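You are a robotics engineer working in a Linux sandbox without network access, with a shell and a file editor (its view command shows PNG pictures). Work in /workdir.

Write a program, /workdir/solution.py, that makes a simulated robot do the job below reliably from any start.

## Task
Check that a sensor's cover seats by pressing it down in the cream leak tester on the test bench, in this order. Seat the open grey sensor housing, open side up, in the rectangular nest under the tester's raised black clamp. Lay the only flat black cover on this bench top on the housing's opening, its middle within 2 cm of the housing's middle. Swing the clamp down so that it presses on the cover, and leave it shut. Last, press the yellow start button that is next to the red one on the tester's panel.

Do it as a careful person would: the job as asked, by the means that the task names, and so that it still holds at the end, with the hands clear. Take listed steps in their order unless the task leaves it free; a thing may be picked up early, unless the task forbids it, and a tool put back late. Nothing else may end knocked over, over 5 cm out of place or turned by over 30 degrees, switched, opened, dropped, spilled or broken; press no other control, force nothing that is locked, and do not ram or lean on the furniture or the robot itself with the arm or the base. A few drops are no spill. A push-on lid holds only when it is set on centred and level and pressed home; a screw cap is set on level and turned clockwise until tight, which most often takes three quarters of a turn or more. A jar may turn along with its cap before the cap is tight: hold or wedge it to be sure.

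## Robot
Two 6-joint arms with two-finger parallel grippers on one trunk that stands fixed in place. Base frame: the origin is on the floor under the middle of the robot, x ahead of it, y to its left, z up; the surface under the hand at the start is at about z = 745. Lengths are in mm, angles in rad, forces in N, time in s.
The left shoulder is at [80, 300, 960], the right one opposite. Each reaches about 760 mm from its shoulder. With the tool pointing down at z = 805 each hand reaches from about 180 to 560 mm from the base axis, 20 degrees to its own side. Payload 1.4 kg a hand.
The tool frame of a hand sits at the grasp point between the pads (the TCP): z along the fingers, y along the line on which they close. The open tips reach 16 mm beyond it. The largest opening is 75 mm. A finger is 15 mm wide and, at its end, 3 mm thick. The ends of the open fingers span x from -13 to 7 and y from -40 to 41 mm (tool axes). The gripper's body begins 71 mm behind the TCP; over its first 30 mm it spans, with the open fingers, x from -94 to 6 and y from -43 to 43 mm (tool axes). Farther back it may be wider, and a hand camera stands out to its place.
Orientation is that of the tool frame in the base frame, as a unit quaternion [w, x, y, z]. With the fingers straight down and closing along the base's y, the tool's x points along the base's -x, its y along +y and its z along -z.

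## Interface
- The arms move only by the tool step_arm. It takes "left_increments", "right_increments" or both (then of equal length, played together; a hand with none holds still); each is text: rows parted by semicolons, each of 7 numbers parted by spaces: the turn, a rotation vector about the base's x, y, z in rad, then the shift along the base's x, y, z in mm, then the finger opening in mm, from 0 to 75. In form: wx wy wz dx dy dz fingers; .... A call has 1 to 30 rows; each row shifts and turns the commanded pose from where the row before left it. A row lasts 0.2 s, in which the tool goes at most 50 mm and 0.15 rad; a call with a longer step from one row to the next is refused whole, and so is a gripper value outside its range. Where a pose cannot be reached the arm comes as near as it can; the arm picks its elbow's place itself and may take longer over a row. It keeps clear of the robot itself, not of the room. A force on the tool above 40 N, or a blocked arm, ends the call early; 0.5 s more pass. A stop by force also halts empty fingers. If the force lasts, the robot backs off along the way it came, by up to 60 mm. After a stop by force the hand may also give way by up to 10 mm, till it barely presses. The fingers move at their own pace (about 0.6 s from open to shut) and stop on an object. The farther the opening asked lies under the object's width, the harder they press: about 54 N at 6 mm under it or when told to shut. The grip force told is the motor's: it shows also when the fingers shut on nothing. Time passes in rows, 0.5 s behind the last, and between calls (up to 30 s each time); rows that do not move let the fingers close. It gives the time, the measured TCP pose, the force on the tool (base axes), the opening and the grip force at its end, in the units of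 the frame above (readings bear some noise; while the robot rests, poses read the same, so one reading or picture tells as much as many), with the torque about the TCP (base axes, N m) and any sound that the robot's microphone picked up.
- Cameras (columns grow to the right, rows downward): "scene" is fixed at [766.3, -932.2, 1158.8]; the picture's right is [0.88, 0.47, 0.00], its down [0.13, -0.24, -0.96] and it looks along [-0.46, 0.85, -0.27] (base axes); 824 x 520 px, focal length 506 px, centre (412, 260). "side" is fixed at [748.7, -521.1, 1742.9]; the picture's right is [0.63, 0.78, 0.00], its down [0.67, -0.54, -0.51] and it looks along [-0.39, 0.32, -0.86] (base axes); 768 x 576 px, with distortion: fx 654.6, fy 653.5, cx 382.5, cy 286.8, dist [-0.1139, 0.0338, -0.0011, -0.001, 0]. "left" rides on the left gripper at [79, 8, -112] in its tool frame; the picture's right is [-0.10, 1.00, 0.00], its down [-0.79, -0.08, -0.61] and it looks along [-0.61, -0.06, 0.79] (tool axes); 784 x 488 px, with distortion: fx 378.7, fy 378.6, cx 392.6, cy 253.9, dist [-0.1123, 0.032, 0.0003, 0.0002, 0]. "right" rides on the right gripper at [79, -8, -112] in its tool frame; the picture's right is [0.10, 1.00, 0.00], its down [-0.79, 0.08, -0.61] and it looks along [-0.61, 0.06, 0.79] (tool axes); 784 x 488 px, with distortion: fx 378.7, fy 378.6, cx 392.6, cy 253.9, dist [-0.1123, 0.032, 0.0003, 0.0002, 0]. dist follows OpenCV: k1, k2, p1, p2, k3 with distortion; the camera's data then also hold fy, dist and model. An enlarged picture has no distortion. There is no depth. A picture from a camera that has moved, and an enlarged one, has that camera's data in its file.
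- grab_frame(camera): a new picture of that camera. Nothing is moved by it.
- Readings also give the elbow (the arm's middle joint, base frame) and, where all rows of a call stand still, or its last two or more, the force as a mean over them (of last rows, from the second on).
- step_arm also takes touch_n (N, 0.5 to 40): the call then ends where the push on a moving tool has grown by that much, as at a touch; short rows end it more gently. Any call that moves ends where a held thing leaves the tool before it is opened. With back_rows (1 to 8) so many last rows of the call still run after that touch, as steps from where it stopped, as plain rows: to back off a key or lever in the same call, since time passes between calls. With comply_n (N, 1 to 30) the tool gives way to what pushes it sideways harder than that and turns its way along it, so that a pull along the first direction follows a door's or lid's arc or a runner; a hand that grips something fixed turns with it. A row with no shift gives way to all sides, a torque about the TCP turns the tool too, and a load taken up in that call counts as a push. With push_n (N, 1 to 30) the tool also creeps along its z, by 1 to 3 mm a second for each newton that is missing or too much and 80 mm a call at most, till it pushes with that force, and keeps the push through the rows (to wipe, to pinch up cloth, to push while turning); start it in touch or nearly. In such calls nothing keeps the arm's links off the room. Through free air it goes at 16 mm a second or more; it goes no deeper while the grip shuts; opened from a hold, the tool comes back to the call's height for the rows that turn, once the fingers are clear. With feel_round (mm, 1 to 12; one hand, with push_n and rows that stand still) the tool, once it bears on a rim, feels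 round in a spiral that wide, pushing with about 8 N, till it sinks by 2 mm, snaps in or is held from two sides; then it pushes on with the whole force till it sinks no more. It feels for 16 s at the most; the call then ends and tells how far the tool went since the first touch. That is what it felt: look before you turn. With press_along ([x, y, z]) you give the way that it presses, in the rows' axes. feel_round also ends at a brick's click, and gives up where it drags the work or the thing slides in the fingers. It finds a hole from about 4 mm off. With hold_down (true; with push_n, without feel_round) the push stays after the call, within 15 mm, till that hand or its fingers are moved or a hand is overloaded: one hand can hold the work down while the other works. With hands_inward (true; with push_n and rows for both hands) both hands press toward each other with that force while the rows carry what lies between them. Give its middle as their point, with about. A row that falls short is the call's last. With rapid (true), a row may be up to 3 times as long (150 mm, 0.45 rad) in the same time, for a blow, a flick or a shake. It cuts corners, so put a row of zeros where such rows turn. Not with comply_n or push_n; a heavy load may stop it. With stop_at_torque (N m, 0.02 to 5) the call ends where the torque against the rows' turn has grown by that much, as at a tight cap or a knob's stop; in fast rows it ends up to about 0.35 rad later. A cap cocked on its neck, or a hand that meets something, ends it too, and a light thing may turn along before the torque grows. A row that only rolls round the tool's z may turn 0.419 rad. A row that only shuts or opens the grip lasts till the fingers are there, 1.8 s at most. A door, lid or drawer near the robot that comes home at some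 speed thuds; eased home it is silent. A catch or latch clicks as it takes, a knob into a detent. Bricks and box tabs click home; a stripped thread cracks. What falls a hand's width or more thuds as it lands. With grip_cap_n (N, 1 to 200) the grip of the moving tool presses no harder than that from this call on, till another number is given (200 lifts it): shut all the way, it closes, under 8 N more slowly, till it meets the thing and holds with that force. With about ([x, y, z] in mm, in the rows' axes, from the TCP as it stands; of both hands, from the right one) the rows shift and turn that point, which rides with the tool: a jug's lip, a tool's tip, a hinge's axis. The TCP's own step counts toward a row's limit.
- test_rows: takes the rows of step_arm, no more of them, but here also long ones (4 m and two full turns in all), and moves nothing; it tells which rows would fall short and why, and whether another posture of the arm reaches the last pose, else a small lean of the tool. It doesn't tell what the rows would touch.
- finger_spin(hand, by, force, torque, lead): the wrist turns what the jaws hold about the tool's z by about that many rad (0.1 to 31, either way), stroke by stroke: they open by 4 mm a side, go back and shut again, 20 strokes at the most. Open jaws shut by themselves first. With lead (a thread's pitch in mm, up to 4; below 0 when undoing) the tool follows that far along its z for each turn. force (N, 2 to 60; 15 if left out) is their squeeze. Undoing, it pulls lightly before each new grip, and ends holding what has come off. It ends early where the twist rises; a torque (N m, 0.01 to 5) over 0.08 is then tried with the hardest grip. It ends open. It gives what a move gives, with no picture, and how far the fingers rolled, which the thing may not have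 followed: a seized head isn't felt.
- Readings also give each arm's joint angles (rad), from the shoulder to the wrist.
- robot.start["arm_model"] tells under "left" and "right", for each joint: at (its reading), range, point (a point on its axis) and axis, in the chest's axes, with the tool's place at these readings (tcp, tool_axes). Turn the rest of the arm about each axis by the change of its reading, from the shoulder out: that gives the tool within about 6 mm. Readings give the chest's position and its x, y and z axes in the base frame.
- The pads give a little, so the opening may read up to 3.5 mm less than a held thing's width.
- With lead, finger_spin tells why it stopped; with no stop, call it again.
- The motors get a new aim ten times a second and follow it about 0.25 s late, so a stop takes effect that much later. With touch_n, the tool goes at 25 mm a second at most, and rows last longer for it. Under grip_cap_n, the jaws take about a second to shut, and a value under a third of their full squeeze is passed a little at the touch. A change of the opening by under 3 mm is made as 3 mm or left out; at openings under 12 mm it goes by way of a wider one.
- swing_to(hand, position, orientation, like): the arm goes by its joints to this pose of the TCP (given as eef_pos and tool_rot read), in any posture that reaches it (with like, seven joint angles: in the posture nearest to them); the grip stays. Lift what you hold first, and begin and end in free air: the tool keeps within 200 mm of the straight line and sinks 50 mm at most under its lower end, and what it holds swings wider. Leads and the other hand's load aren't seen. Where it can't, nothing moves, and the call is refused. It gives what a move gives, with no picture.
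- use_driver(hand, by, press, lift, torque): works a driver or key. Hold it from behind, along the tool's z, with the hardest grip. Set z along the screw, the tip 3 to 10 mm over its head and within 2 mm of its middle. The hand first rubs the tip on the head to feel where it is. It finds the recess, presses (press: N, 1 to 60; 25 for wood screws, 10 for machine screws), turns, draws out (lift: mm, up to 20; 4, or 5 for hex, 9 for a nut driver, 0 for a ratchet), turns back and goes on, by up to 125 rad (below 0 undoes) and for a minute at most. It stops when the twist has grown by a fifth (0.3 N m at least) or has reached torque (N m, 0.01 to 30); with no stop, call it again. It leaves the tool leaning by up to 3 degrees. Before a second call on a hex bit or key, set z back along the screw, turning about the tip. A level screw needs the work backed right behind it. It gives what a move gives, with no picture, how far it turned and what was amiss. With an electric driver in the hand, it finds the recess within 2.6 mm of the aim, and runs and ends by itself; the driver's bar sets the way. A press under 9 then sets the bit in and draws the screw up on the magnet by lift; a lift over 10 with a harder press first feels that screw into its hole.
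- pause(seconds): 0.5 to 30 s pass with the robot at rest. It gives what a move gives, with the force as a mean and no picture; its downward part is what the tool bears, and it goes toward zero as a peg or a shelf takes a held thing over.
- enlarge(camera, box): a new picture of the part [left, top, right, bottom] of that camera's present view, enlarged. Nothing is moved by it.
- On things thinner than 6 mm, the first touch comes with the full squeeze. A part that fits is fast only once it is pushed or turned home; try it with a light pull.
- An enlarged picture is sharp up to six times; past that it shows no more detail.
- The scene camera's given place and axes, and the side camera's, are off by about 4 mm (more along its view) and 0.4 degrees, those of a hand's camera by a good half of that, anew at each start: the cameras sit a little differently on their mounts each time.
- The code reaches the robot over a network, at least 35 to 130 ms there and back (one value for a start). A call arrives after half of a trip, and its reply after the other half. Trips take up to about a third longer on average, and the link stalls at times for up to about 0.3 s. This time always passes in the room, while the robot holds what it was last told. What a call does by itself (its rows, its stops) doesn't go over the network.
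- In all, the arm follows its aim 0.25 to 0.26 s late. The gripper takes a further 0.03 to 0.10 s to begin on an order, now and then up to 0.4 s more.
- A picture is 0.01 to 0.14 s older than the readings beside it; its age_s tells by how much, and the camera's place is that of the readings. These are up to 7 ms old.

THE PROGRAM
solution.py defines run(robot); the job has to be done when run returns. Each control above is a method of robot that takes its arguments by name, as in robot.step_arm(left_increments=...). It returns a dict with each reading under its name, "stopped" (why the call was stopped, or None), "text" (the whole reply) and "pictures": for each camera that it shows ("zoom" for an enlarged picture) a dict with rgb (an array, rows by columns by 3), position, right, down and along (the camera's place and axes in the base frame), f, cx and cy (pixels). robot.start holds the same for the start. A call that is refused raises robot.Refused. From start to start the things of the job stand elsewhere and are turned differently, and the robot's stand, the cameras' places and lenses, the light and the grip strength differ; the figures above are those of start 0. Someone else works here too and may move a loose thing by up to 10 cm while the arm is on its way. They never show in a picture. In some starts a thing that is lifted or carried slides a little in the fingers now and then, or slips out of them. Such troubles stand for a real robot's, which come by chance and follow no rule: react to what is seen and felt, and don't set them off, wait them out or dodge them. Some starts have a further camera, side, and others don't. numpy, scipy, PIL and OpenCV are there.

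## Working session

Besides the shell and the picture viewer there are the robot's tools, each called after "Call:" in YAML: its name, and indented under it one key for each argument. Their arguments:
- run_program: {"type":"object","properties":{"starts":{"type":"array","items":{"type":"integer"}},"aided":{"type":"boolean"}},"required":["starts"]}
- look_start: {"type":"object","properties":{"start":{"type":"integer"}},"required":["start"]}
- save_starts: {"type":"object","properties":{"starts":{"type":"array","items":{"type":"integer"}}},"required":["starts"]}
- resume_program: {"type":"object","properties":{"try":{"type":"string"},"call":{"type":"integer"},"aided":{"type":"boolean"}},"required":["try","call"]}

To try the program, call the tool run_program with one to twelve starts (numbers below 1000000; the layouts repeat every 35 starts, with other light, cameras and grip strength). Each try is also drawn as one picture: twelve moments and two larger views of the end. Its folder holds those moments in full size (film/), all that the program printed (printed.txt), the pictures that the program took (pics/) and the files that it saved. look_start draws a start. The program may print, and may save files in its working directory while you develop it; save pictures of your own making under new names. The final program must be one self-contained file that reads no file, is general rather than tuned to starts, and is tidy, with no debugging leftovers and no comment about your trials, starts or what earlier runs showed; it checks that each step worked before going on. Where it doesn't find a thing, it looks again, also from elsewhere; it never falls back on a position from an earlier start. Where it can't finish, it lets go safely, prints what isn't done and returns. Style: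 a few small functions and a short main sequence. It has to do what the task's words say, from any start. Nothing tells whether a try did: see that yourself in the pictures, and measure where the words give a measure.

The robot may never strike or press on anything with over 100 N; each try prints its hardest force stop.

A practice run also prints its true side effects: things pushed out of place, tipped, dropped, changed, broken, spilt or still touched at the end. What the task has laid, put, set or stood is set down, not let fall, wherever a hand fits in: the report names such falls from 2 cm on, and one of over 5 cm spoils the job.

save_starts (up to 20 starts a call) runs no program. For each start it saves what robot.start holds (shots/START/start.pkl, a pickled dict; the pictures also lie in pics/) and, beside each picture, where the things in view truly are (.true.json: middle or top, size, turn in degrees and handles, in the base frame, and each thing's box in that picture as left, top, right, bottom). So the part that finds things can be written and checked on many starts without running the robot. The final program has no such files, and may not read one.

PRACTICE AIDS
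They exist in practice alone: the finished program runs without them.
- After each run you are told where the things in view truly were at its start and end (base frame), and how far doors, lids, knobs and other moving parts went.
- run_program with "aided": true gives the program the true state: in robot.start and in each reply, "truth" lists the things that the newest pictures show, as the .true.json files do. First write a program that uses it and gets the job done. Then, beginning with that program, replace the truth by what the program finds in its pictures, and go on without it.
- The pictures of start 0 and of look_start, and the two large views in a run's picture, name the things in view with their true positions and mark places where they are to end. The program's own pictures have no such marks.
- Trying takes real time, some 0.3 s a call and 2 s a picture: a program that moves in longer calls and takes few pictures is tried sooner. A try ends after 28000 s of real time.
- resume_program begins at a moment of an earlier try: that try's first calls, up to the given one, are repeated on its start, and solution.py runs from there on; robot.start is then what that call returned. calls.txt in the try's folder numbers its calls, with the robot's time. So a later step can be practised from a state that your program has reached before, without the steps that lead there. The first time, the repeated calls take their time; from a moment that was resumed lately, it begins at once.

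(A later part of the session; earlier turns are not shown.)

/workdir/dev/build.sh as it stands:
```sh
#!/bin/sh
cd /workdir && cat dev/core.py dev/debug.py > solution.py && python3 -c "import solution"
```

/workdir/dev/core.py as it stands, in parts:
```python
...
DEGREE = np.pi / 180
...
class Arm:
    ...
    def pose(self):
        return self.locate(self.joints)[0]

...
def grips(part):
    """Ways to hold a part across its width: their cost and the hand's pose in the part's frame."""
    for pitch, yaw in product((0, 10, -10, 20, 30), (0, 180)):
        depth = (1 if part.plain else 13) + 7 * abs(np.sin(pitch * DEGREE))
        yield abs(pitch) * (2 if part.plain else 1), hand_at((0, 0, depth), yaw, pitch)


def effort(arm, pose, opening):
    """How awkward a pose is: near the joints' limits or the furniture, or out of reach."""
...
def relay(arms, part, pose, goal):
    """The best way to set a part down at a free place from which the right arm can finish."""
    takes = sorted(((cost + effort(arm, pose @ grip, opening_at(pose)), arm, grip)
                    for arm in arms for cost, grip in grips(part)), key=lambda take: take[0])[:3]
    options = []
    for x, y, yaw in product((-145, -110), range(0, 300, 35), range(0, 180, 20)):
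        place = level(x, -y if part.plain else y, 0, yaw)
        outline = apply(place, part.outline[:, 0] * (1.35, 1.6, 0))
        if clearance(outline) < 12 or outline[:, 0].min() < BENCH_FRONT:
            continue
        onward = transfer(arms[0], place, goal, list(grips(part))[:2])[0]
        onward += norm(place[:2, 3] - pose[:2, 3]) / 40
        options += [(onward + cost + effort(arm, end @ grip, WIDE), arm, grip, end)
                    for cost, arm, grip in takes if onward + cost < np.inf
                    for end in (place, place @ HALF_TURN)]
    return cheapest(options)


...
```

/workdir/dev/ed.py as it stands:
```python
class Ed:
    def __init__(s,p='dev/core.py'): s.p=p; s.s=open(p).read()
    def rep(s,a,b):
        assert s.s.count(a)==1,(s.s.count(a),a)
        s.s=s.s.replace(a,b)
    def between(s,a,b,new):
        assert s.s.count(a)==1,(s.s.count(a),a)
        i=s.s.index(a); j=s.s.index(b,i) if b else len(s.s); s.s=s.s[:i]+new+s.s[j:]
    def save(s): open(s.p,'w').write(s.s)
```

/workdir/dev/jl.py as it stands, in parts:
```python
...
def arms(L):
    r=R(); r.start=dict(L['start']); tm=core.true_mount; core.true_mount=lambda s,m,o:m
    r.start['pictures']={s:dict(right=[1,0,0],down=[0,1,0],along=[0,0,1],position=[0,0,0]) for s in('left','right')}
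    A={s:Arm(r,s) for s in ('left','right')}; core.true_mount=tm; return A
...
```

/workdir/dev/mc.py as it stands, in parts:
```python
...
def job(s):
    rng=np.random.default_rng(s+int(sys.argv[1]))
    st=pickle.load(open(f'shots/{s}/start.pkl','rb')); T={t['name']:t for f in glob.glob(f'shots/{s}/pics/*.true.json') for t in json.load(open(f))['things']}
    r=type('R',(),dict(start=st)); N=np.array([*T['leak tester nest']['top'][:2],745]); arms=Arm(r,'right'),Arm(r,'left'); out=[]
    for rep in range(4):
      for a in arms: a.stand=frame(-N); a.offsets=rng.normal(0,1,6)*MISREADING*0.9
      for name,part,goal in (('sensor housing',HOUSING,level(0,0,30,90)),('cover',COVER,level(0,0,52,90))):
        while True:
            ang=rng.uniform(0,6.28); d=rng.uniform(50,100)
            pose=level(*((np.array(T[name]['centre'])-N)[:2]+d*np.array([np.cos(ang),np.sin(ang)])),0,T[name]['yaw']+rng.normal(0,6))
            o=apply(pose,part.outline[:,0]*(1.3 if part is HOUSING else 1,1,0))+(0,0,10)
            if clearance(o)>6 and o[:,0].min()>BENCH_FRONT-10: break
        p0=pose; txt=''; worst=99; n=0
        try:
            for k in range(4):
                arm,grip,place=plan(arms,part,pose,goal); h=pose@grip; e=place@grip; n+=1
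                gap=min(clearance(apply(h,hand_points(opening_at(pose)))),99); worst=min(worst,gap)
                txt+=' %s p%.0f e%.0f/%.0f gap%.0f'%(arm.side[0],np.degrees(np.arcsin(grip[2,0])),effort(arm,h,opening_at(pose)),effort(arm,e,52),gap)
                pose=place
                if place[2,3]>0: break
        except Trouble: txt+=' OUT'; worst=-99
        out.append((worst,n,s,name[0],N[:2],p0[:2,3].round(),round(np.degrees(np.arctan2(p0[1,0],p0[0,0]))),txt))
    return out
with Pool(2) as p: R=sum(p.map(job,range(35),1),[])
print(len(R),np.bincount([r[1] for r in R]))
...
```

```bash
cd /workdir && python3 - <<'E'
s=open('dev/mc.py').read()
s=s.replace("except Trouble: txt+=' OUT'; worst=-99","except Trouble: txt+=' OUT off %s goal %s take %s'%((arms[0].offsets/DEGREE).round(1),[round(min(999,effort(arms[0],goal@g,52))) for c,g in grips(part)],[[round(min(999,effort(a,pose@g,75))) for c,g in grips(part)] for a in arms]); worst=-99")
s=s.replace("range(35),1)","[int(a) for a in sys.argv[2:]] or range(35),1)")
open('dev/mc.py','w').write(s)
E
python3 dev/mc.py 0 14 19 25 26 | head -5
```

```text
32 [ 4 15 13]
14 s [ 540. -150.] [-74. 250.] -68  OUT off [ 0.3 -0.6 -1.4 -7.9 -0.6  2.8] goal [999, 999, 999, 999, 999, 41, 999, 999, 57, 999] take [[999, 999, 999, 999, 999, 999, 999, 999, 999, 999], [0, 999, 0, 999, 13, 999, 0, 999, 0, 999]]
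19 c [ 540. -100.] [  20. -368.] -101  OUT off [-0.5  0.7 -0.6 -5.9  0.6 -6.1] goal [999, 999, 999, 999, 999, 39, 999, 999, 55, 999] take [[999, 999, 999, 999, 999, 999, 999, 999, 999, 999], [999, 999, 999, 999, 999, 999, 999, 999, 999, 999]]
25 s [ 540. -100.] [-143.  375.] -112  OUT off [ 0.2 -0.  -0.5 -6.1  0.   2.1] goal [999, 999, 999, 999, 999, 41, 999, 999, 57, 999] take [[999, 999, 999, 999, 999, 999, 999, 999, 999, 999], [999, 11, 999, 0, 999, 73, 999, 0, 999, 0]]
26 s [ 540. -100.] [-82. 213.] -23  OUT off [ 0.4  0.2 -1.1 -5.5  3.9 -0.1] goal [999, 999, 999, 999, 999, 37, 999, 999, 54, 999] take [[999, 999, 999, 999, 999, 999, 999, 999, 999, 999], [0, 999, 0, 999, 999, 999, 0, 999, 0, 999]]
```

```bash
cd /workdir && cat > dev/e25.py <<'E'
import sys; sys.path.insert(0,'dev')
from ed import Ed
e=Ed()
e.rep("np.array([1, 1, 1, 150, 150, 150]), np.clip","np.array([1, 1, 1, 50, 50, 50]), np.clip")
e.rep('''    if miss > 1:
        return np.inf
''','''    if miss > 4.5:
        return np.inf
''')
e.rep('''            + max(0, 15 - gap) + 10 * max(0, -gap))''','''            + 8 * miss + max(0, 15 - gap) + 10 * max(0, -gap))''')
e.save()
E
python3 dev/e25.py; sh dev/build.sh; time python3 dev/mc.py 0 | head -12; python3 dev/mc.py 100 | head -12; for d in runs/019* runs/02[012]*; do grep "look.*right.* off" $d/trace.txt | tail -1 | sed 's/.*off \[//; s/\]//' | awk '{printf "%s ", $4}'; done
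```

```text
280 [  1 201  78]
25 s [ 540. -100.] [-143.  375.] -112  OUT off [ 0.2 -0.  -0.5 -6.1  0.   2.1] goal [999, 999, 75, 999, 999, 39, 66, 999, 57, 999] take [[999, 999, 999, 999, 999, 999, 999, 999, 999, 999], [999, 11, 999, 0, 999, 73, 999, 0, 999, 0]]
29 s [ 540. -150.] [-32. 189.] 104  l p-20 e27/0 gap-1 r p-0 e0/17 gap56
25 c [ 540. -100.] [   5. -138.] -4  r p-10 e25/0 gap-1 r p10 e0/23 gap49
32 s [ 490. -150.] [-38. 259.] -119  l p-0 e15/0 gap0 r p-0 e0/16 gap56
3 s [ 540. -150.] [-118.  123.] -153  r p-0 e21/23 gap0
31 s [ 540. -100.] [-44. 242.] -78  l p-0 e12/0 gap3 r p10 e9/14 gap43
8 c [ 540. -100.] [-135.  -58.] -109  r p-0 e12/24 gap3
25 c [ 540. -100.] [-114. -139.] -1  r p-0 e11/21 gap4
33 s [ 540. -150.] [-65. 347.] 31  l p-10 e10/0 gap5 r p-0 e0/18 gap53
8 c [ 540. -100.] [-136.  -75.] -106  r p-0 e10/24 gap5
31 s [ 540. -100.] [-47. 180.] -77  l p-0 e10/0 gap6 r p-0 e4/21 gap53
280 [  0 214  66]
9 c [ 540. -150.] [ -91. -136.] 159  r p10 e21/14 gap-1
32 s [ 490. -150.] [-45. 317.] -130  l p-0 e15/0 gap-0 r p-0 e0/10 gap71
8 s [ 540. -100.] [-42. 267.] -124  l p-0 e15/0 gap0 r p-0 e2/19 gap53
4 s [ 540. -200.] [-106.  133.] -159  r p-0 e15/11 gap0
9 s [ 540. -150.] [-46. 267.] -117  l p-0 e14/0 gap1 r p-0 e0/19 gap53
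25 s [ 540. -100.] [-46. 239.] -114  l p-0 e14/14 gap1 r p-0 e9/41 gap12
34 s [ 490. -150.] [-87. 361.] -173  l p-10 e14/0 gap1 r p-0 e0/13 gap53
8 c [ 540. -100.] [-134.  -66.] -109  r p-0 e13/25 gap2
29 s [ 540. -150.] [-47. 328.] 110  l p-0 e12/0 gap3 r p-0 e1/20 gap53
33 s [ 540. -150.] [-51. 354.] 46  l p-10 e12/0 gap3 r p10 e2/19 gap56
19 s [ 540. -100.] [-62. 346.] -32  l p-0 e11/0 gap4 r p-0 e0/16 gap53
0.6 0.7 4.9 -2.3 4. 0.7 -1.4 -3. 0.5 3.5 2.1 2.2 4.5 -0.8 1.3 -2.6 0.7 0.1 2.9 4.4 -2.3 3.3 1.3 3.8 -2.9 0.1 -0.5 -3.2 1.7 -3.7 2.1 3. 1.7 5. 4. -2.2 
real	1m47.789s
user	3m24.491s
sys	0m6.665s
```

```bash
cd /workdir && sed -i 's/list(grips(part))\[:2\]/list(grips(part))[:4]/' dev/core.py && sh dev/build.sh && cp dev/core.py dev/core_v5.py
```

```text
(no output)
```

Call:
run_program:
  starts: [38,32,21,39,40,41,42,43]

```text
start 38: the program ran to its end; ended at 187 s after 111 calls; force stops 0; side effects: none; picture: runs/023_start38/film.png
truly, at the start (base frame, mm): sensor housing middle [493.0, 17.0, 756.0], turned -151.0 degrees; leak tester nest top [540.0, -150.0, 775.0], turned -90.0 degrees; cover middle [504.0, -435.0, 746.0], turned -1.0 degrees; leak tester clamp middle [613.0, -150.0, 900.0], turned to 85.0 degrees (shut 0.0, open 85.0); leak tester start button middle [723.0, -185.0, 995.0], slid to -0.0 (shut 0.0, open 5.0); pin press power switch middle [458.0, 315.0, 787.0], turned to 0.0 degrees (shut 0.0, open 90.0); pin press right start button middle [515.0, 300.0, 822.0], slid to -0.0 (shut 0.0, open 5.0); pin press ram middle [594.0, 395.0, 989.0], slid to -0.0 (shut 0.0, open 68.0); capacitor middle [636.0, 212.0, 909.0], turned -89.0 degrees; pin press left start button middle [515.0, 520.0, 822.0],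 slid to -0.0 (shut 0.0, open 5.0); capacitor middle [636.0, 168.0, 909.0], turned -88.0 degrees; connector pin row middle [626.0, 191.0, 774.0], slid to 0.0 (shut 0.0, open 6.0); connector middle [626.0, 191.0, 759.0], turned -88.0 degrees; connector pin row middle [682.0, 190.0, 774.0], slid to 0.0 (shut 0.0, open 6.0); parts bin middle [681.0, 191.0, 795.0], turned -90.0 degrees; connector middle [682.0, 190.0, 759.0], turned -88.0 degrees
truly, at the end (base frame, mm): sensor housing middle [540.0, -150.0, 786.0], turned -91.0 degrees; leak tester nest top [540.0, -150.0, 775.0], turned -90.0 degrees; cover middle [539.0, -149.0, 798.0], turned -91.0 degrees; leak tester clamp middle [551.0, -150.0, 821.0], turned to 0.5 degrees (shut 0.0, open 85.0); leak tester start button middle [723.0, -185.0, 995.0], slid to -0.0 (shut 0.0, open 5.0); pin press power switch middle [458.0, 315.0, 787.0], turned to 0.0 degrees (shut 0.0, open 90.0); pin press right start button middle [515.0, 300.0, 822.0], slid to -0.0 (shut 0.0, open 5.0); leak tester power switch middle [718.0, -345.0, 990.0], turned to 90.0 degrees (shut 0.0, open 90.0); pin press ram middle [594.0, 395.0, 989.0], slid to -0.0 (shut 0.0, open 68.0); capacitor middle [636.0, 212.0, 909.0], turned -89.0 degrees; pin press left start button middle [515.0, 520.0, 822.0], slid to -0.0 (shut 0.0, open 5.0); heat sink middle [645.0, 59.0, 900.0], turned -88.0 degrees; capacitor middle [636.0, 168.0, 909.0], turned -88.0 degrees; connector pin row middle [626.0, 191.0, 774.0], slid to 0.0 (shut 0.0, open 6.0); parts bin middle [705.0, 59.0, 936.0], turned -90.0 degrees; heat sink middle [704.0, 58.0, 900.0], turned -90.0 degrees
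truly, parts that move: leak tester clamp turns from 0 (shut) to 85 (open) degrees: 85 at the start, 0.5 to 85 on the way, 0.5 at the end; leak tester start button slides from 0 (shut) to 5 (open) mm: -0 at the start, -0 to 5 on the way, -0 at the end; pin press power switch turns from 0 (shut) to 90 (open) degrees: 0 at the start, 0 to 0 on the way, 0 at the end; pin press right start button slides from 0 (shut) to 5 (open) mm: -0 at the start, -0 to -0 on the way, -0 at the end; pin press ram slides from 0 (shut) to 68 (open) mm: -0 at the start, -0 to -0 on the way, -0 at the end; pin press left start button slides from 0 (shut) to 5 (open) mm: -0 at the start, -0 to -0 on the way, -0 at the end; connector pin row slides from 0 (shut) to 6 (open) mm: 0 at the start, 0 to 0 on the way, 0 at the end; leak tester power switch turns from 0 (shut) to 90 (open) degrees: 90 at the start, 90 to 90 on the way, 90 at the end

start 32: the program ran to its end; ended at 249 s after 144 calls; force stops 0; side effects: none; picture: runs/023_start32/film.png
truly, at the start (base frame, mm): sensor housing middle [418.0, 71.0, 756.0], turned -118.0 degrees; leak tester nest top [490.0, -150.0, 775.0], turned -90.0 degrees; cover middle [401.0, -291.0, 746.0], turned 179.0 degrees; leak tester clamp middle [563.0, -150.0, 900.0], turned to 85.0 degrees (shut 0.0, open 85.0); leak tester start button middle [673.0, -185.0, 995.0], slid to -0.0 (shut 0.0, open 5.0); pin press power switch middle [408.0, 315.0, 787.0], turned to 0.0 degrees (shut 0.0, open 90.0); pin press right start button middle [465.0, 300.0, 822.0], slid to -0.0 (shut 0.0, open 5.0); pin press ram middle [544.0, 395.0, 989.0], slid to -0.0 (shut 0.0, open 68.0); pin press left start button middle [465.0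, 520.0, 822.0], slid to -0.0 (shut 0.0, open 5.0); capacitor middle [586.0, 212.0, 909.0], turned -89.0 degrees; leak tester power switch middle [668.0, -345.0, 990.0], turned to 90.0 degrees (shut 0.0, open 90.0); connector pin row middle [565.0, 191.0, 774.0], slid to 0.0 (shut 0.0, open 6.0); connector middle [565.0, 191.0, 759.0], turned -88.0 degrees; capacitor middle [586.0, 168.0, 909.0], turned -88.0 degrees; capacitor middle [632.0, 212.0, 909.0], turned -88.0 degrees; connector pin row middle [621.0, 190.0, 774.0], slid to 0.0 (shut 0.0, open 6.0)
truly, at the end (base frame, mm): sensor housing middle [492.0, -149.0, 786.0], turned 90.0 degrees; leak tester nest top [490.0, -150.0, 775.0], turned -90.0 degrees; cover middle [492.0, -150.0, 798.0], turned 90.0 degrees; leak tester clamp middle [501.0, -150.0, 821.0], turned to 0.5 degrees (shut 0.0, open 85.0); leak tester start button middle [673.0, -185.0, 995.0], slid to -0.0 (shut 0.0, open 5.0); leak tester power switch middle [668.0, -345.0, 990.0], turned to 90.0 degrees (shut 0.0, open 90.0); pin press right start button middle [465.0, 300.0, 822.0], slid to -0.0 (shut 0.0, open 5.0); heat sink middle [595.0, 59.0, 900.0], turned -88.0 degrees; parts bin middle [655.0, 59.0, 936.0], turned -90.0 degrees; heat sink middle [654.0, 58.0, 900.0], turned -90.0 degrees; pin press ram middle [544.0, 395.0, 989.0], slid to -0.0 (shut 0.0, open 68.0); pin press left start button middle [465.0, 520.0, 822.0], slid to -0.0 (shut 0.0, open 5.0); heat sink middle [714.0, 59.0, 900.0], turned -91.0 degrees; capacitor middle [586.0, 212.0, 909.0], turned -89.0 degrees; relay middle [571.0, 35.0, 765.0], turned -91.0 degrees; capacitor middle [586.0, 168.0, 909.0], turned -88.0 degrees
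truly, parts that move: leak tester clamp turns from 0 (shut) to 85 (open) degrees: 85 at the start, 0.5 to 85 on the way, 0.5 at the end; leak tester start button slides from 0 (shut) to 5 (open) mm: -0 at the start, -0 to 5 on the way, -0 at the end; pin press power switch turns from 0 (shut) to 90 (open) degrees: 0 at the start, 0 to 0 on the way, 0 at the end; pin press right start button slides from 0 (shut) to 5 (open) mm: -0 at the start, -0 to -0 on the way, -0 at the end; pin press ram slides from 0 (shut) to 68 (open) mm: -0 at the start, -0 to -0 on the way, -0 at the end; pin press left start button slides from 0 (shut) to 5 (open) mm: -0 at the start, -0 to -0 on the way, -0 at the end; leak tester power switch turns from 0 (shut) to 90 (open) degrees: 90 at the start, 90 to 90 on the way, 90 at the end; connector pin row slides from 0 (shut) to 6 (open) mm: 0 at the start, 0 to 0 on the way, 0 at the end

start 21: the program ran to its end; ended at 253 s after 147 calls; force stops 0; side effects: none; picture: runs/023_start21/film.png
truly, at the start (base frame, mm): sensor housing middle [478.0, 118.0, 756.0], turned 125.0 degrees; leak tester nest top [540.0, -100.0, 775.0], turned -90.0 degrees; cover middle [370.0, -380.0, 746.0], turned -124.0 degrees; leak tester clamp middle [613.0, -100.0, 900.0], turned to 85.0 degrees (shut 0.0, open 85.0); leak tester start button middle [723.0, -135.0, 995.0], slid to -0.0 (shut 0.0, open 5.0); pin press power switch middle [458.0, 365.0, 787.0], turned to 0.0 degrees (shut 0.0, open 90.0); pin press right start button middle [515.0, 350.0, 822.0], slid to -0.0 (shut 0.0, open 5.0); connector pin row middle [596.0, 241.0, 774.0], slid to 0.0 (shut 0.0, open 6.0); connector middle [596.0, 241.0, 759.0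], turned -88.0 degrees; capacitor middle [636.0, 262.0, 909.0], turned -89.0 degrees; pin press ram middle [594.0, 445.0, 989.0], slid to -0.0 (shut 0.0, open 68.0); connector pin row middle [652.0, 240.0, 774.0], slid to 0.0 (shut 0.0, open 6.0); parts bin middle [651.0, 241.0, 795.0], turned -90.0 degrees; connector middle [652.0, 240.0, 759.0], turned -88.0 degrees; relay middle [602.0, 132.0, 765.0], turned -92.0 degrees; pin press left start button middle [515.0, 570.0, 822.0], slid to -0.0 (shut 0.0, open 5.0)
truly, at the end (base frame, mm): sensor housing middle [541.0, -100.0, 786.0], turned -90.0 degrees; leak tester nest top [540.0, -100.0, 775.0], turned -90.0 degrees; cover middle [541.0, -99.0, 798.0], turned 89.0 degrees; leak tester clamp middle [551.0, -100.0, 821.0], turned to 0.5 degrees (shut 0.0, open 85.0); leak tester start button middle [723.0, -135.0, 995.0], slid to -0.0 (shut 0.0, open 5.0); pin press power switch middle [458.0, 365.0, 787.0], turned to 0.0 degrees (shut 0.0, open 90.0); pin press right start button middle [515.0, 350.0, 822.0], slid to -0.0 (shut 0.0, open 5.0); leak tester power switch middle [718.0, -295.0, 990.0], turned to 90.0 degrees (shut 0.0, open 90.0); heat sink middle [645.0, 109.0, 900.0], turned -88.0 degrees; capacitor middle [636.0, 262.0, 909.0], turned -89.0 degrees; pin press ram middle [594.0, 445.0, 989.0], slid to -0.0 (shut 0.0, open 68.0); connector pin row middle [596.0, 241.0, 774.0], slid to 0.0 (shut 0.0, open 6.0); parts bin middle [705.0, 109.0, 936.0], turned -90.0 degrees; connector middle [596.0, 241.0, 759.0], turned -88.0 degrees; relay middle [602.0, 85.0, 765.0], turned -91.0 degrees; pin press left start button middle [515.0, 570.0, 822.0], slid to -0.0 (shut 0.0, open 5.0)
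truly, parts that move: leak tester clamp turns from 0 (shut) to 85 (open) degrees: 85 at the start, 0.5 to 85 on the way, 0.5 at the end; leak tester start button slides from 0 (shut) to 5 (open) mm: -0 at the start, -0 to 5 on the way, -0 at the end; pin press power switch turns from 0 (shut) to 90 (open) degrees: 0 at the start, 0 to 0 on the way, 0 at the end; pin press right start button slides from 0 (shut) to 5 (open) mm: -0 at the start, -0 to -0 on the way, -0 at the end; connector pin row slides from 0 (shut) to 6 (open) mm: 0 at the start, 0 to 0 on the way, 0 at the end; pin press ram slides from 0 (shut) to 68 (open) mm: -0 at the start, -0 to -0 on the way, -0 at the end; pin press left start button slides from 0 (shut) to 5 (open) mm: -0 at the start, -0 to -0 on the way, -0 at the end; leak tester power switch turns from 0 (shut) to 90 (open) degrees: 90 at the start, 90 to 90 on the way, 90 at the end

start 39: the program ran to its end; ended at 180 s after 106 calls; force stops 0; side effects: none; picture: runs/023_start39/film.png
truly, at the start (base frame, mm): sensor housing middle [374.0, -85.0, 756.0], turned -156.0 degrees; leak tester nest top [540.0, -200.0, 775.0], turned -90.0 degrees; cover middle [393.0, -364.0, 746.0], turned -22.0 degrees; leak tester clamp middle [613.0, -200.0, 900.0], turned to 85.0 degrees (shut 0.0, open 85.0); leak tester start button middle [723.0, -235.0, 995.0], slid to -0.0 (shut 0.0, open 5.0); pin press power switch middle [458.0, 265.0, 787.0], turned to 0.0 degrees (shut 0.0, open 90.0); pin press right start button middle [515.0, 250.0, 822.0], slid to -0.0 (shut 0.0, open 5.0); pin press left start button middle [515.0, 470.0, 822.0], slid to -0.0 (shut 0.0, open 5.0); connector pin row middle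 [594.0, 141.0, 774.0], slid to 0.0 (shut 0.0, open 6.0); parts bin middle [649.0, 141.0, 795.0], turned -90.0 degrees; leak tester power switch middle [718.0, -395.0, 990.0], turned to 90.0 degrees (shut 0.0, open 90.0); parts bin middle [705.0, 141.0, 936.0], turned -90.0 degrees; relay middle [600.0, 32.0, 765.0], turned -92.0 degrees; spare scanner middle [589.0, 607.0, 867.0], turned -90.0 degrees; relay middle [600.0, -15.0, 765.0], turned -91.0 degrees; heat sink middle [645.0, 9.0, 900.0], turned -88.0 degrees
truly, at the end (base frame, mm): sensor housing middle [540.0, -200.0, 786.0], turned 90.0 degrees; leak tester nest top [540.0, -200.0, 775.0], turned -90.0 degrees; cover middle [539.0, -199.0, 798.0], turned -90.0 degrees; leak tester clamp middle [551.0, -200.0, 821.0], turned to 0.5 degrees (shut 0.0, open 85.0); leak tester start button middle [723.0, -235.0, 995.0], slid to -0.0 (shut 0.0, open 5.0); pin press power switch middle [458.0, 265.0, 787.0], turned to 0.0 degrees (shut 0.0, open 90.0); pin press right start button middle [515.0, 250.0, 822.0], slid to -0.0 (shut 0.0, open 5.0); leak tester power switch middle [718.0, -395.0, 990.0], turned to 90.0 degrees (shut 0.0, open 90.0); pin press left start button middle [515.0, 470.0, 822.0], slid to -0.0 (shut 0.0, open 5.0); pin press ram middle [594.0, 345.0, 989.0], slid to -0.0 (shut 0.0, open 68.0); heat sink middle [645.0, 9.0, 900.0], turned -88.0 degrees; parts bin middle [705.0, 9.0, 936.0], turned -90.0 degrees; heat sink middle [704.0, 8.0, 900.0], turned -90.0 degrees; heat sink middle [764.0, 9.0, 900.0], turned -91.0 degrees; relay middle [600.0, -15.0, 765.0], turned -91.0 degrees; parts bin middle [649.0, 141.0, 795.0], turned -90.0 degrees
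truly, parts that move: leak tester clamp turns from 0 (shut) to 85 (open) degrees: 85 at the start, 0.5 to 85 on the way, 0.5 at the end; leak tester start button slides from 0 (shut) to 5 (open) mm: -0 at the start, -0 to 4.8 on the way, -0 at the end; pin press power switch turns from 0 (shut) to 90 (open) degrees: 0 at the start, 0 to 0 on the way, 0 at the end; pin press right start button slides from 0 (shut) to 5 (open) mm: -0 at the start, -0 to -0 on the way, -0 at the end; pin press left start button slides from 0 (shut) to 5 (open) mm: -0 at the start, -0 to -0 on the way, -0 at the end; connector pin row slides from 0 (shut) to 6 (open) mm: 0 at the start, 0 to 0 on the way, 0 at the end; leak tester power switch turns from 0 (shut) to 90 (open) degrees: 90 at the start, 90 to 90 on the way, 90 at the end; scanner dock power switch turns from 0 (shut) to 90 (open) degrees: 0 at the start, 0 to 0 on the way, 0 at the end

start 40: the program ran to its end; ended at 248 s after 144 calls; force stops 0; side effects: none; picture: runs/023_start40/film.png
truly, at the start (base frame, mm): sensor housing middle [435.0, 132.0, 756.0], turned -100.0 degrees; leak tester nest top [540.0, -150.0, 775.0], turned -90.0 degrees; cover middle [441.0, -317.0, 746.0], turned -152.0 degrees; leak tester clamp middle [613.0, -150.0, 900.0], turned to 85.0 degrees (shut 0.0, open 85.0); leak tester start button middle [723.0, -185.0, 995.0], slid to -0.0 (shut 0.0, open 5.0); pin press power switch middle [458.0, 315.0, 787.0], turned to 0.0 degrees (shut 0.0, open 90.0); pin press right start button middle [515.0, 300.0, 822.0], slid to -0.0 (shut 0.0, open 5.0); pin press ram middle [594.0, 395.0, 989.0], slid to -0.0 (shut 0.0, open 68.0); pin press left start button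 middle [515.0, 520.0, 822.0], slid to -0.0 (shut 0.0, open 5.0); connector pin row middle [603.0, 191.0, 774.0], slid to 0.0 (shut 0.0, open 6.0); connector middle [603.0, 191.0, 759.0], turned -88.0 degrees; connector pin row middle [659.0, 190.0, 774.0], slid to 0.0 (shut 0.0, open 6.0); parts bin middle [658.0, 191.0, 795.0], turned -90.0 degrees; connector middle [659.0, 190.0, 759.0], turned -88.0 degrees; relay middle [609.0, 82.0, 765.0], turned -92.0 degrees; parts bin middle [705.0, 191.0, 936.0], turned -90.0 degrees
truly, at the end (base frame, mm): sensor housing middle [539.0, -151.0, 786.0], turned 90.0 degrees; leak tester nest top [540.0, -150.0, 775.0], turned -90.0 degrees; cover middle [538.0, -150.0, 798.0], turned 90.0 degrees; leak tester clamp middle [551.0, -150.0, 821.0], turned to 0.5 degrees (shut 0.0, open 85.0); leak tester start button middle [723.0, -185.0, 995.0], slid to -0.0 (shut 0.0, open 5.0); pin press power switch middle [458.0, 315.0, 787.0], turned to 0.0 degrees (shut 0.0, open 90.0); pin press right start button middle [515.0, 300.0, 822.0], slid to -0.0 (shut 0.0, open 5.0); leak tester power switch middle [718.0, -345.0, 990.0], turned to 90.0 degrees (shut 0.0, open 90.0); pin press ram middle [594.0, 395.0, 989.0], slid to -0.0 (shut 0.0, open 68.0); heat sink middle [645.0, 59.0, 900.0], turned -88.0 degrees; parts bin middle [705.0, 59.0, 936.0], turned -90.0 degrees; heat sink middle [704.0, 58.0, 900.0], turned -90.0 degrees; heat sink middle [764.0, 59.0, 900.0], turned -91.0 degrees; relay middle [609.0, 35.0, 765.0], turned -91.0 degrees; parts bin middle [658.0, 59.0, 795.0], turned -90.0 degrees; parts bin middle [658.0, 191.0, 795.0], turned -90.0 degrees
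truly, parts that move: leak tester clamp turns from 0 (shut) to 85 (open) degrees: 85 at the start, 0.5 to 85 on the way, 0.5 at the end; leak tester start button slides from 0 (shut) to 5 (open) mm: -0 at the start, -0 to 5 on the way, -0 at the end; pin press power switch turns from 0 (shut) to 90 (open) degrees: 0 at the start, 0 to 0 on the way, 0 at the end; pin press right start button slides from 0 (shut) to 5 (open) mm: -0 at the start, -0 to -0 on the way, -0 at the end; pin press ram slides from 0 (shut) to 68 (open) mm: -0 at the start, -0 to -0 on the way, -0 at the end; pin press left start button slides from 0 (shut) to 5 (open) mm: -0 at the start, -0 to -0 on the way, -0 at the end; connector pin row slides from 0 (shut) to 6 (open) mm: 0 at the start, 0 to 0 on the way, 0 at the end; leak tester power switch turns from 0 (shut) to 90 (open) degrees: 90 at the start, 90 to 90 on the way, 90 at the end

start 41: the program ran to its end; ended at 220 s after 129 calls; force stops 0; side effects: none; picture: runs/023_start41/film.png
truly, at the start (base frame, mm): sensor housing middle [386.0, -51.0, 756.0], turned -89.0 degrees; leak tester nest top [540.0, -150.0, 775.0], turned -90.0 degrees; cover middle [386.0, -466.0, 746.0], turned -166.0 degrees; leak tester clamp middle [613.0, -150.0, 900.0], turned to 85.0 degrees (shut 0.0, open 85.0); leak tester start button middle [723.0, -185.0, 995.0], slid to -0.0 (shut 0.0, open 5.0); pin press power switch middle [458.0, 315.0, 787.0], turned to 0.0 degrees (shut 0.0, open 90.0); pin press right start button middle [515.0, 300.0, 822.0], slid to -0.0 (shut 0.0, open 5.0); connector pin row middle [595.0, 191.0, 774.0], slid to 0.0 (shut 0.0, open 6.0); pin press left start button middle [515.0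, 520.0, 822.0], slid to -0.0 (shut 0.0, open 5.0); capacitor middle [636.0, 212.0, 909.0], turned -89.0 degrees; connector middle [595.0, 191.0, 759.0], turned -88.0 degrees; capacitor middle [636.0, 168.0, 909.0], turned -88.0 degrees; capacitor middle [682.0, 212.0, 909.0], turned -88.0 degrees; connector pin row middle [651.0, 190.0, 774.0], slid to 0.0 (shut 0.0, open 6.0); parts bin middle [650.0, 191.0, 795.0], turned -90.0 degrees; connector middle [651.0, 190.0, 759.0], turned -88.0 degrees
truly, at the end (base frame, mm): sensor housing middle [540.0, -149.0, 786.0], turned 90.0 degrees; leak tester nest top [540.0, -150.0, 775.0], turned -90.0 degrees; cover middle [539.0, -149.0, 798.0], turned 89.0 degrees; leak tester clamp middle [551.0, -150.0, 821.0], turned to 0.5 degrees (shut 0.0, open 85.0); leak tester start button middle [723.0, -185.0, 995.0], slid to -0.0 (shut 0.0, open 5.0); pin press power switch middle [458.0, 315.0, 787.0], turned to 0.0 degrees (shut 0.0, open 90.0); pin press right start button middle [515.0, 300.0, 822.0], slid to -0.0 (shut 0.0, open 5.0); leak tester power switch middle [718.0, -345.0, 990.0], turned to 90.0 degrees (shut 0.0, open 90.0); pin press ram middle [594.0, 395.0, 989.0], slid to -0.0 (shut 0.0, open 68.0); connector pin row middle [595.0, 191.0, 774.0], slid to 0.0 (shut 0.0, open 6.0); capacitor middle [636.0, 212.0, 909.0], turned -89.0 degrees; pin press left start button middle [515.0, 520.0, 822.0], slid to -0.0 (shut 0.0, open 5.0); connector middle [595.0, 191.0, 759.0], turned -88.0 degrees; heat sink middle [645.0, 59.0, 900.0], turned -88.0 degrees; capacitor middle [636.0, 168.0, 909.0], turned -88.0 degrees; parts bin middle [705.0, 59.0, 936.0], turned -90.0 degrees
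truly, parts that move: leak tester clamp turns from 0 (shut) to 85 (open) degrees: 85 at the start, 0.5 to 85 on the way, 0.5 at the end; leak tester start button slides from 0 (shut) to 5 (open) mm: -0 at the start, -0 to 5 on the way, -0 at the end; pin press power switch turns from 0 (shut) to 90 (open) degrees: 0 at the start, 0 to 0 on the way, 0 at the end; pin press right start button slides from 0 (shut) to 5 (open) mm: -0 at the start, -0 to -0 on the way, -0 at the end; connector pin row slides from 0 (shut) to 6 (open) mm: 0 at the start, 0 to 0 on the way, 0 at the end; pin press left start button slides from 0 (shut) to 5 (open) mm: -0 at the start, -0 to -0 on the way, -0 at the end; pin press ram slides from 0 (shut) to 68 (open) mm: -0 at the start, -0 to -0 on the way, -0 at the end; leak tester power switch turns from 0 (shut) to 90 (open) degrees: 90 at the start, 90 to 90 on the way, 90 at the end

start 42: the program ran to its end; ended at 237 s after 136 calls; force stops 0; side effects: none; picture: runs/023_start42/film.png
truly, at the start (base frame, mm): sensor housing middle [477.0, 90.0, 756.0], turned -38.0 degrees; leak tester nest top [540.0, -150.0, 775.0], turned -90.0 degrees; cover middle [413.0, -415.0, 746.0], turned 52.0 degrees; leak tester clamp middle [613.0, -150.0, 900.0], turned to 85.0 degrees (shut 0.0, open 85.0); leak tester start button middle [723.0, -185.0, 995.0], slid to -0.0 (shut 0.0, open 5.0); pin press power switch middle [458.0, 315.0, 787.0], turned to 0.0 degrees (shut 0.0, open 90.0); pin press right start button middle [515.0, 300.0, 822.0], slid to -0.0 (shut 0.0, open 5.0); pin press ram middle [594.0, 395.0, 989.0], slid to -0.0 (shut 0.0, open 68.0); capacitor middle [636.0, 212.0, 909.0], turned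 -89.0 degrees; pin press left start button middle [515.0, 520.0, 822.0], slid to -0.0 (shut 0.0, open 5.0); connector pin row middle [628.0, 191.0, 774.0], slid to 0.0 (shut 0.0, open 6.0); connector middle [628.0, 191.0, 759.0], turned -88.0 degrees; connector pin row middle [684.0, 190.0, 774.0], slid to 0.0 (shut 0.0, open 6.0); connector middle [684.0, 190.0, 759.0], turned -88.0 degrees; parts bin middle [683.0, 191.0, 795.0], turned -90.0 degrees; parts bin middle [705.0, 191.0, 936.0], turned -90.0 degrees
truly, at the end (base frame, mm): sensor housing middle [542.0, -151.0, 786.0], turned -90.0 degrees; leak tester nest top [540.0, -150.0, 775.0], turned -90.0 degrees; cover middle [541.0, -152.0, 798.0], turned -91.0 degrees; leak tester clamp middle [551.0, -150.0, 821.0], turned to 0.5 degrees (shut 0.0, open 85.0); leak tester start button middle [723.0, -185.0, 995.0], slid to -0.0 (shut 0.0, open 5.0); pin press power switch middle [458.0, 315.0, 787.0], turned to 0.0 degrees (shut 0.0, open 90.0); pin press right start button middle [515.0, 300.0, 822.0], slid to -0.0 (shut 0.0, open 5.0); leak tester power switch middle [718.0, -345.0, 990.0], turned to 90.0 degrees (shut 0.0, open 90.0); pin press ram middle [594.0, 395.0, 989.0], slid to -0.0 (shut 0.0, open 68.0); heat sink middle [645.0, 59.0, 900.0], turned -88.0 degrees; parts bin middle [705.0, 59.0, 936.0], turned -90.0 degrees; capacitor middle [636.0, 212.0, 909.0], turned -89.0 degrees; pin press left start button middle [515.0, 520.0, 822.0], slid to -0.0 (shut 0.0, open 5.0); relay middle [634.0, 35.0, 765.0], turned -91.0 degrees; connector middle [628.0, 191.0, 759.0], turned -88.0 degrees; parts bin middle [683.0, 59.0, 795.0], turned -90.0 degrees
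truly, parts that move: leak tester clamp turns from 0 (shut) to 85 (open) degrees: 85 at the start, 0.5 to 85 on the way, 0.5 at the end; leak tester start button slides from 0 (shut) to 5 (open) mm: -0 at the start, -0 to 5 on the way, -0 at the end; pin press power switch turns from 0 (shut) to 90 (open) degrees: 0 at the start, 0 to 0 on the way, 0 at the end; pin press right start button slides from 0 (shut) to 5 (open) mm: -0 at the start, -0 to -0 on the way, -0 at the end; pin press ram slides from 0 (shut) to 68 (open) mm: -0 at the start, -0 to -0 on the way, -0 at the end; pin press left start button slides from 0 (shut) to 5 (open) mm: -0 at the start, -0 to -0 on the way, -0 at the end; connector pin row slides from 0 (shut) to 6 (open) mm: 0 at the start, 0 to 0 on the way, 0 at the end; leak tester power switch turns from 0 (shut) to 90 (open) degrees: 90 at the start, 90 to 90 on the way, 90 at the end

start 43: the program ran to its end; ended at 271 s after 156 calls; force stops 0; side effects: none; picture: runs/023_start43/film.png
truly, at the start (base frame, mm): sensor housing middle [502.0, 86.0, 756.0], turned -132.0 degrees; leak tester nest top [540.0, -100.0, 775.0], turned -90.0 degrees; cover middle [378.0, -219.0, 746.0], turned -112.0 degrees; leak tester clamp middle [613.0, -100.0, 900.0], turned to 85.0 degrees (shut 0.0, open 85.0); leak tester start button middle [723.0, -135.0, 995.0], slid to -0.0 (shut 0.0, open 5.0); pin press power switch middle [458.0, 365.0, 787.0], turned to 0.0 degrees (shut 0.0, open 90.0); pin press right start button middle [515.0, 350.0, 822.0], slid to -0.0 (shut 0.0, open 5.0); connector pin row middle [609.0, 241.0, 774.0], slid to 0.0 (shut 0.0, open 6.0); connector middle [609.0, 241.0, 759.0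], turned -88.0 degrees; capacitor middle [636.0, 218.0, 909.0], turned -88.0 degrees; pin press ram middle [594.0, 445.0, 989.0], slid to -0.0 (shut 0.0, open 68.0); connector pin row middle [665.0, 240.0, 774.0], slid to 0.0 (shut 0.0, open 6.0); relay middle [615.0, 132.0, 765.0], turned -92.0 degrees; parts bin middle [664.0, 241.0, 795.0], turned -90.0 degrees; connector middle [665.0, 240.0, 759.0], turned -88.0 degrees; pin press left start button middle [515.0, 570.0, 822.0], slid to -0.0 (shut 0.0, open 5.0)
truly, at the end (base frame, mm): sensor housing middle [538.0, -98.0, 786.0], turned -90.0 degrees; leak tester nest top [540.0, -100.0, 775.0], turned -90.0 degrees; cover middle [535.0, -97.0, 798.0], turned 91.0 degrees; leak tester clamp middle [551.0, -100.0, 821.0], turned to 0.5 degrees (shut 0.0, open 85.0); leak tester start button middle [723.0, -135.0, 995.0], slid to -0.0 (shut 0.0, open 5.0); pin press power switch middle [458.0, 365.0, 787.0], turned to 0.0 degrees (shut 0.0, open 90.0); pin press right start button middle [515.0, 350.0, 822.0], slid to -0.0 (shut 0.0, open 5.0); leak tester power switch middle [718.0, -295.0, 990.0], turned to 90.0 degrees (shut 0.0, open 90.0); heat sink middle [645.0, 109.0, 900.0], turned -88.0 degrees; pin press ram middle [594.0, 445.0, 989.0], slid to -0.0 (shut 0.0, open 68.0); capacitor middle [636.0, 218.0, 909.0], turned -88.0 degrees; parts bin middle [705.0, 109.0, 936.0], turned -90.0 degrees; heat sink middle [704.0, 108.0, 900.0], turned -90.0 degrees; connector pin row middle [609.0, 241.0, 774.0], slid to 0.0 (shut 0.0, open 6.0); connector middle [609.0, 241.0, 759.0], turned -88.0 degrees; heat sink middle [764.0, 109.0, 900.0], turned -91.0 degrees
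truly, parts that move: leak tester clamp turns from 0 (shut) to 85 (open) degrees: 85 at the start, 0.5 to 85 on the way, 0.5 at the end; leak tester start button slides from 0 (shut) to 5 (open) mm: -0 at the start, -0 to 5 on the way, -0 at the end; pin press power switch turns from 0 (shut) to 90 (open) degrees: 0 at the start, 0 to 0 on the way, 0 at the end; pin press right start button slides from 0 (shut) to 5 (open) mm: -0 at the start, -0 to -0 on the way, -0 at the end; connector pin row slides from 0 (shut) to 6 (open) mm: 0 at the start, 0 to 0 on the way, 0 at the end; pin press ram slides from 0 (shut) to 68 (open) mm: -0 at the start, -0 to -0 on the way, -0 at the end; pin press left start button slides from 0 (shut) to 5 (open) mm: -0 at the start, -0 to -0 on the way, -0 at the end; leak tester power switch turns from 0 (shut) to 90 (open) degrees: 90 at the start, 90 to 90 on the way, 90 at the end
```

```bash
cd /workdir && python3 dev/sm.py 023; wc -l dev/core.py; awk 'length>100' dev/core.py | wc -l
```

```text
023_start21 Tlh(-63,220,0)4 P3 Trh(-111,180,-3 p10)4 P3 Trc(-170,-281,0 p1)4 P6 C B
023_start32 Tlh(-72,222,-0)4 P3 Trh(-110,174,0)2! Trh(-148,123,4)4 P4 Trc(-88,-142,-2 p1)4 P3 C B
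023_start38 Trh(-50,166,4 p20)4 P4 Trc(-34,-286,-2 p1)4 P6 C B
023_start39 Trh(-167,115,1)4 P3 Trc(-146,-166,-2 p1)2! Trc(-111,-239,1 p1)4 P3 C B
023_start40 Tlh(-107,284,1)4 P3 Trh(-107,175,0)4 P5 Trc(-98,-169,-2 p1)4 P6 C B
023_start41 Trh(-155,99,1)2! Trh(-152,191,4)4 P6 Trc(-153,-318,-1 p0)4 P4 C B
023_start42 Tlh(-63,241,-0)4 P3 Trh(-111,174,2)4 P3 Trc(-127,-266,-0 p0)4 P3 C B
023_start43 Trh(-39,186,1 p30)1! Tlh(-61,264,6)4 P3 Trh(-110,175,-4 p10)4 P6 Trc(-164,-119,2 p0)4 P3 C B
1126 dev/core.py
8
```

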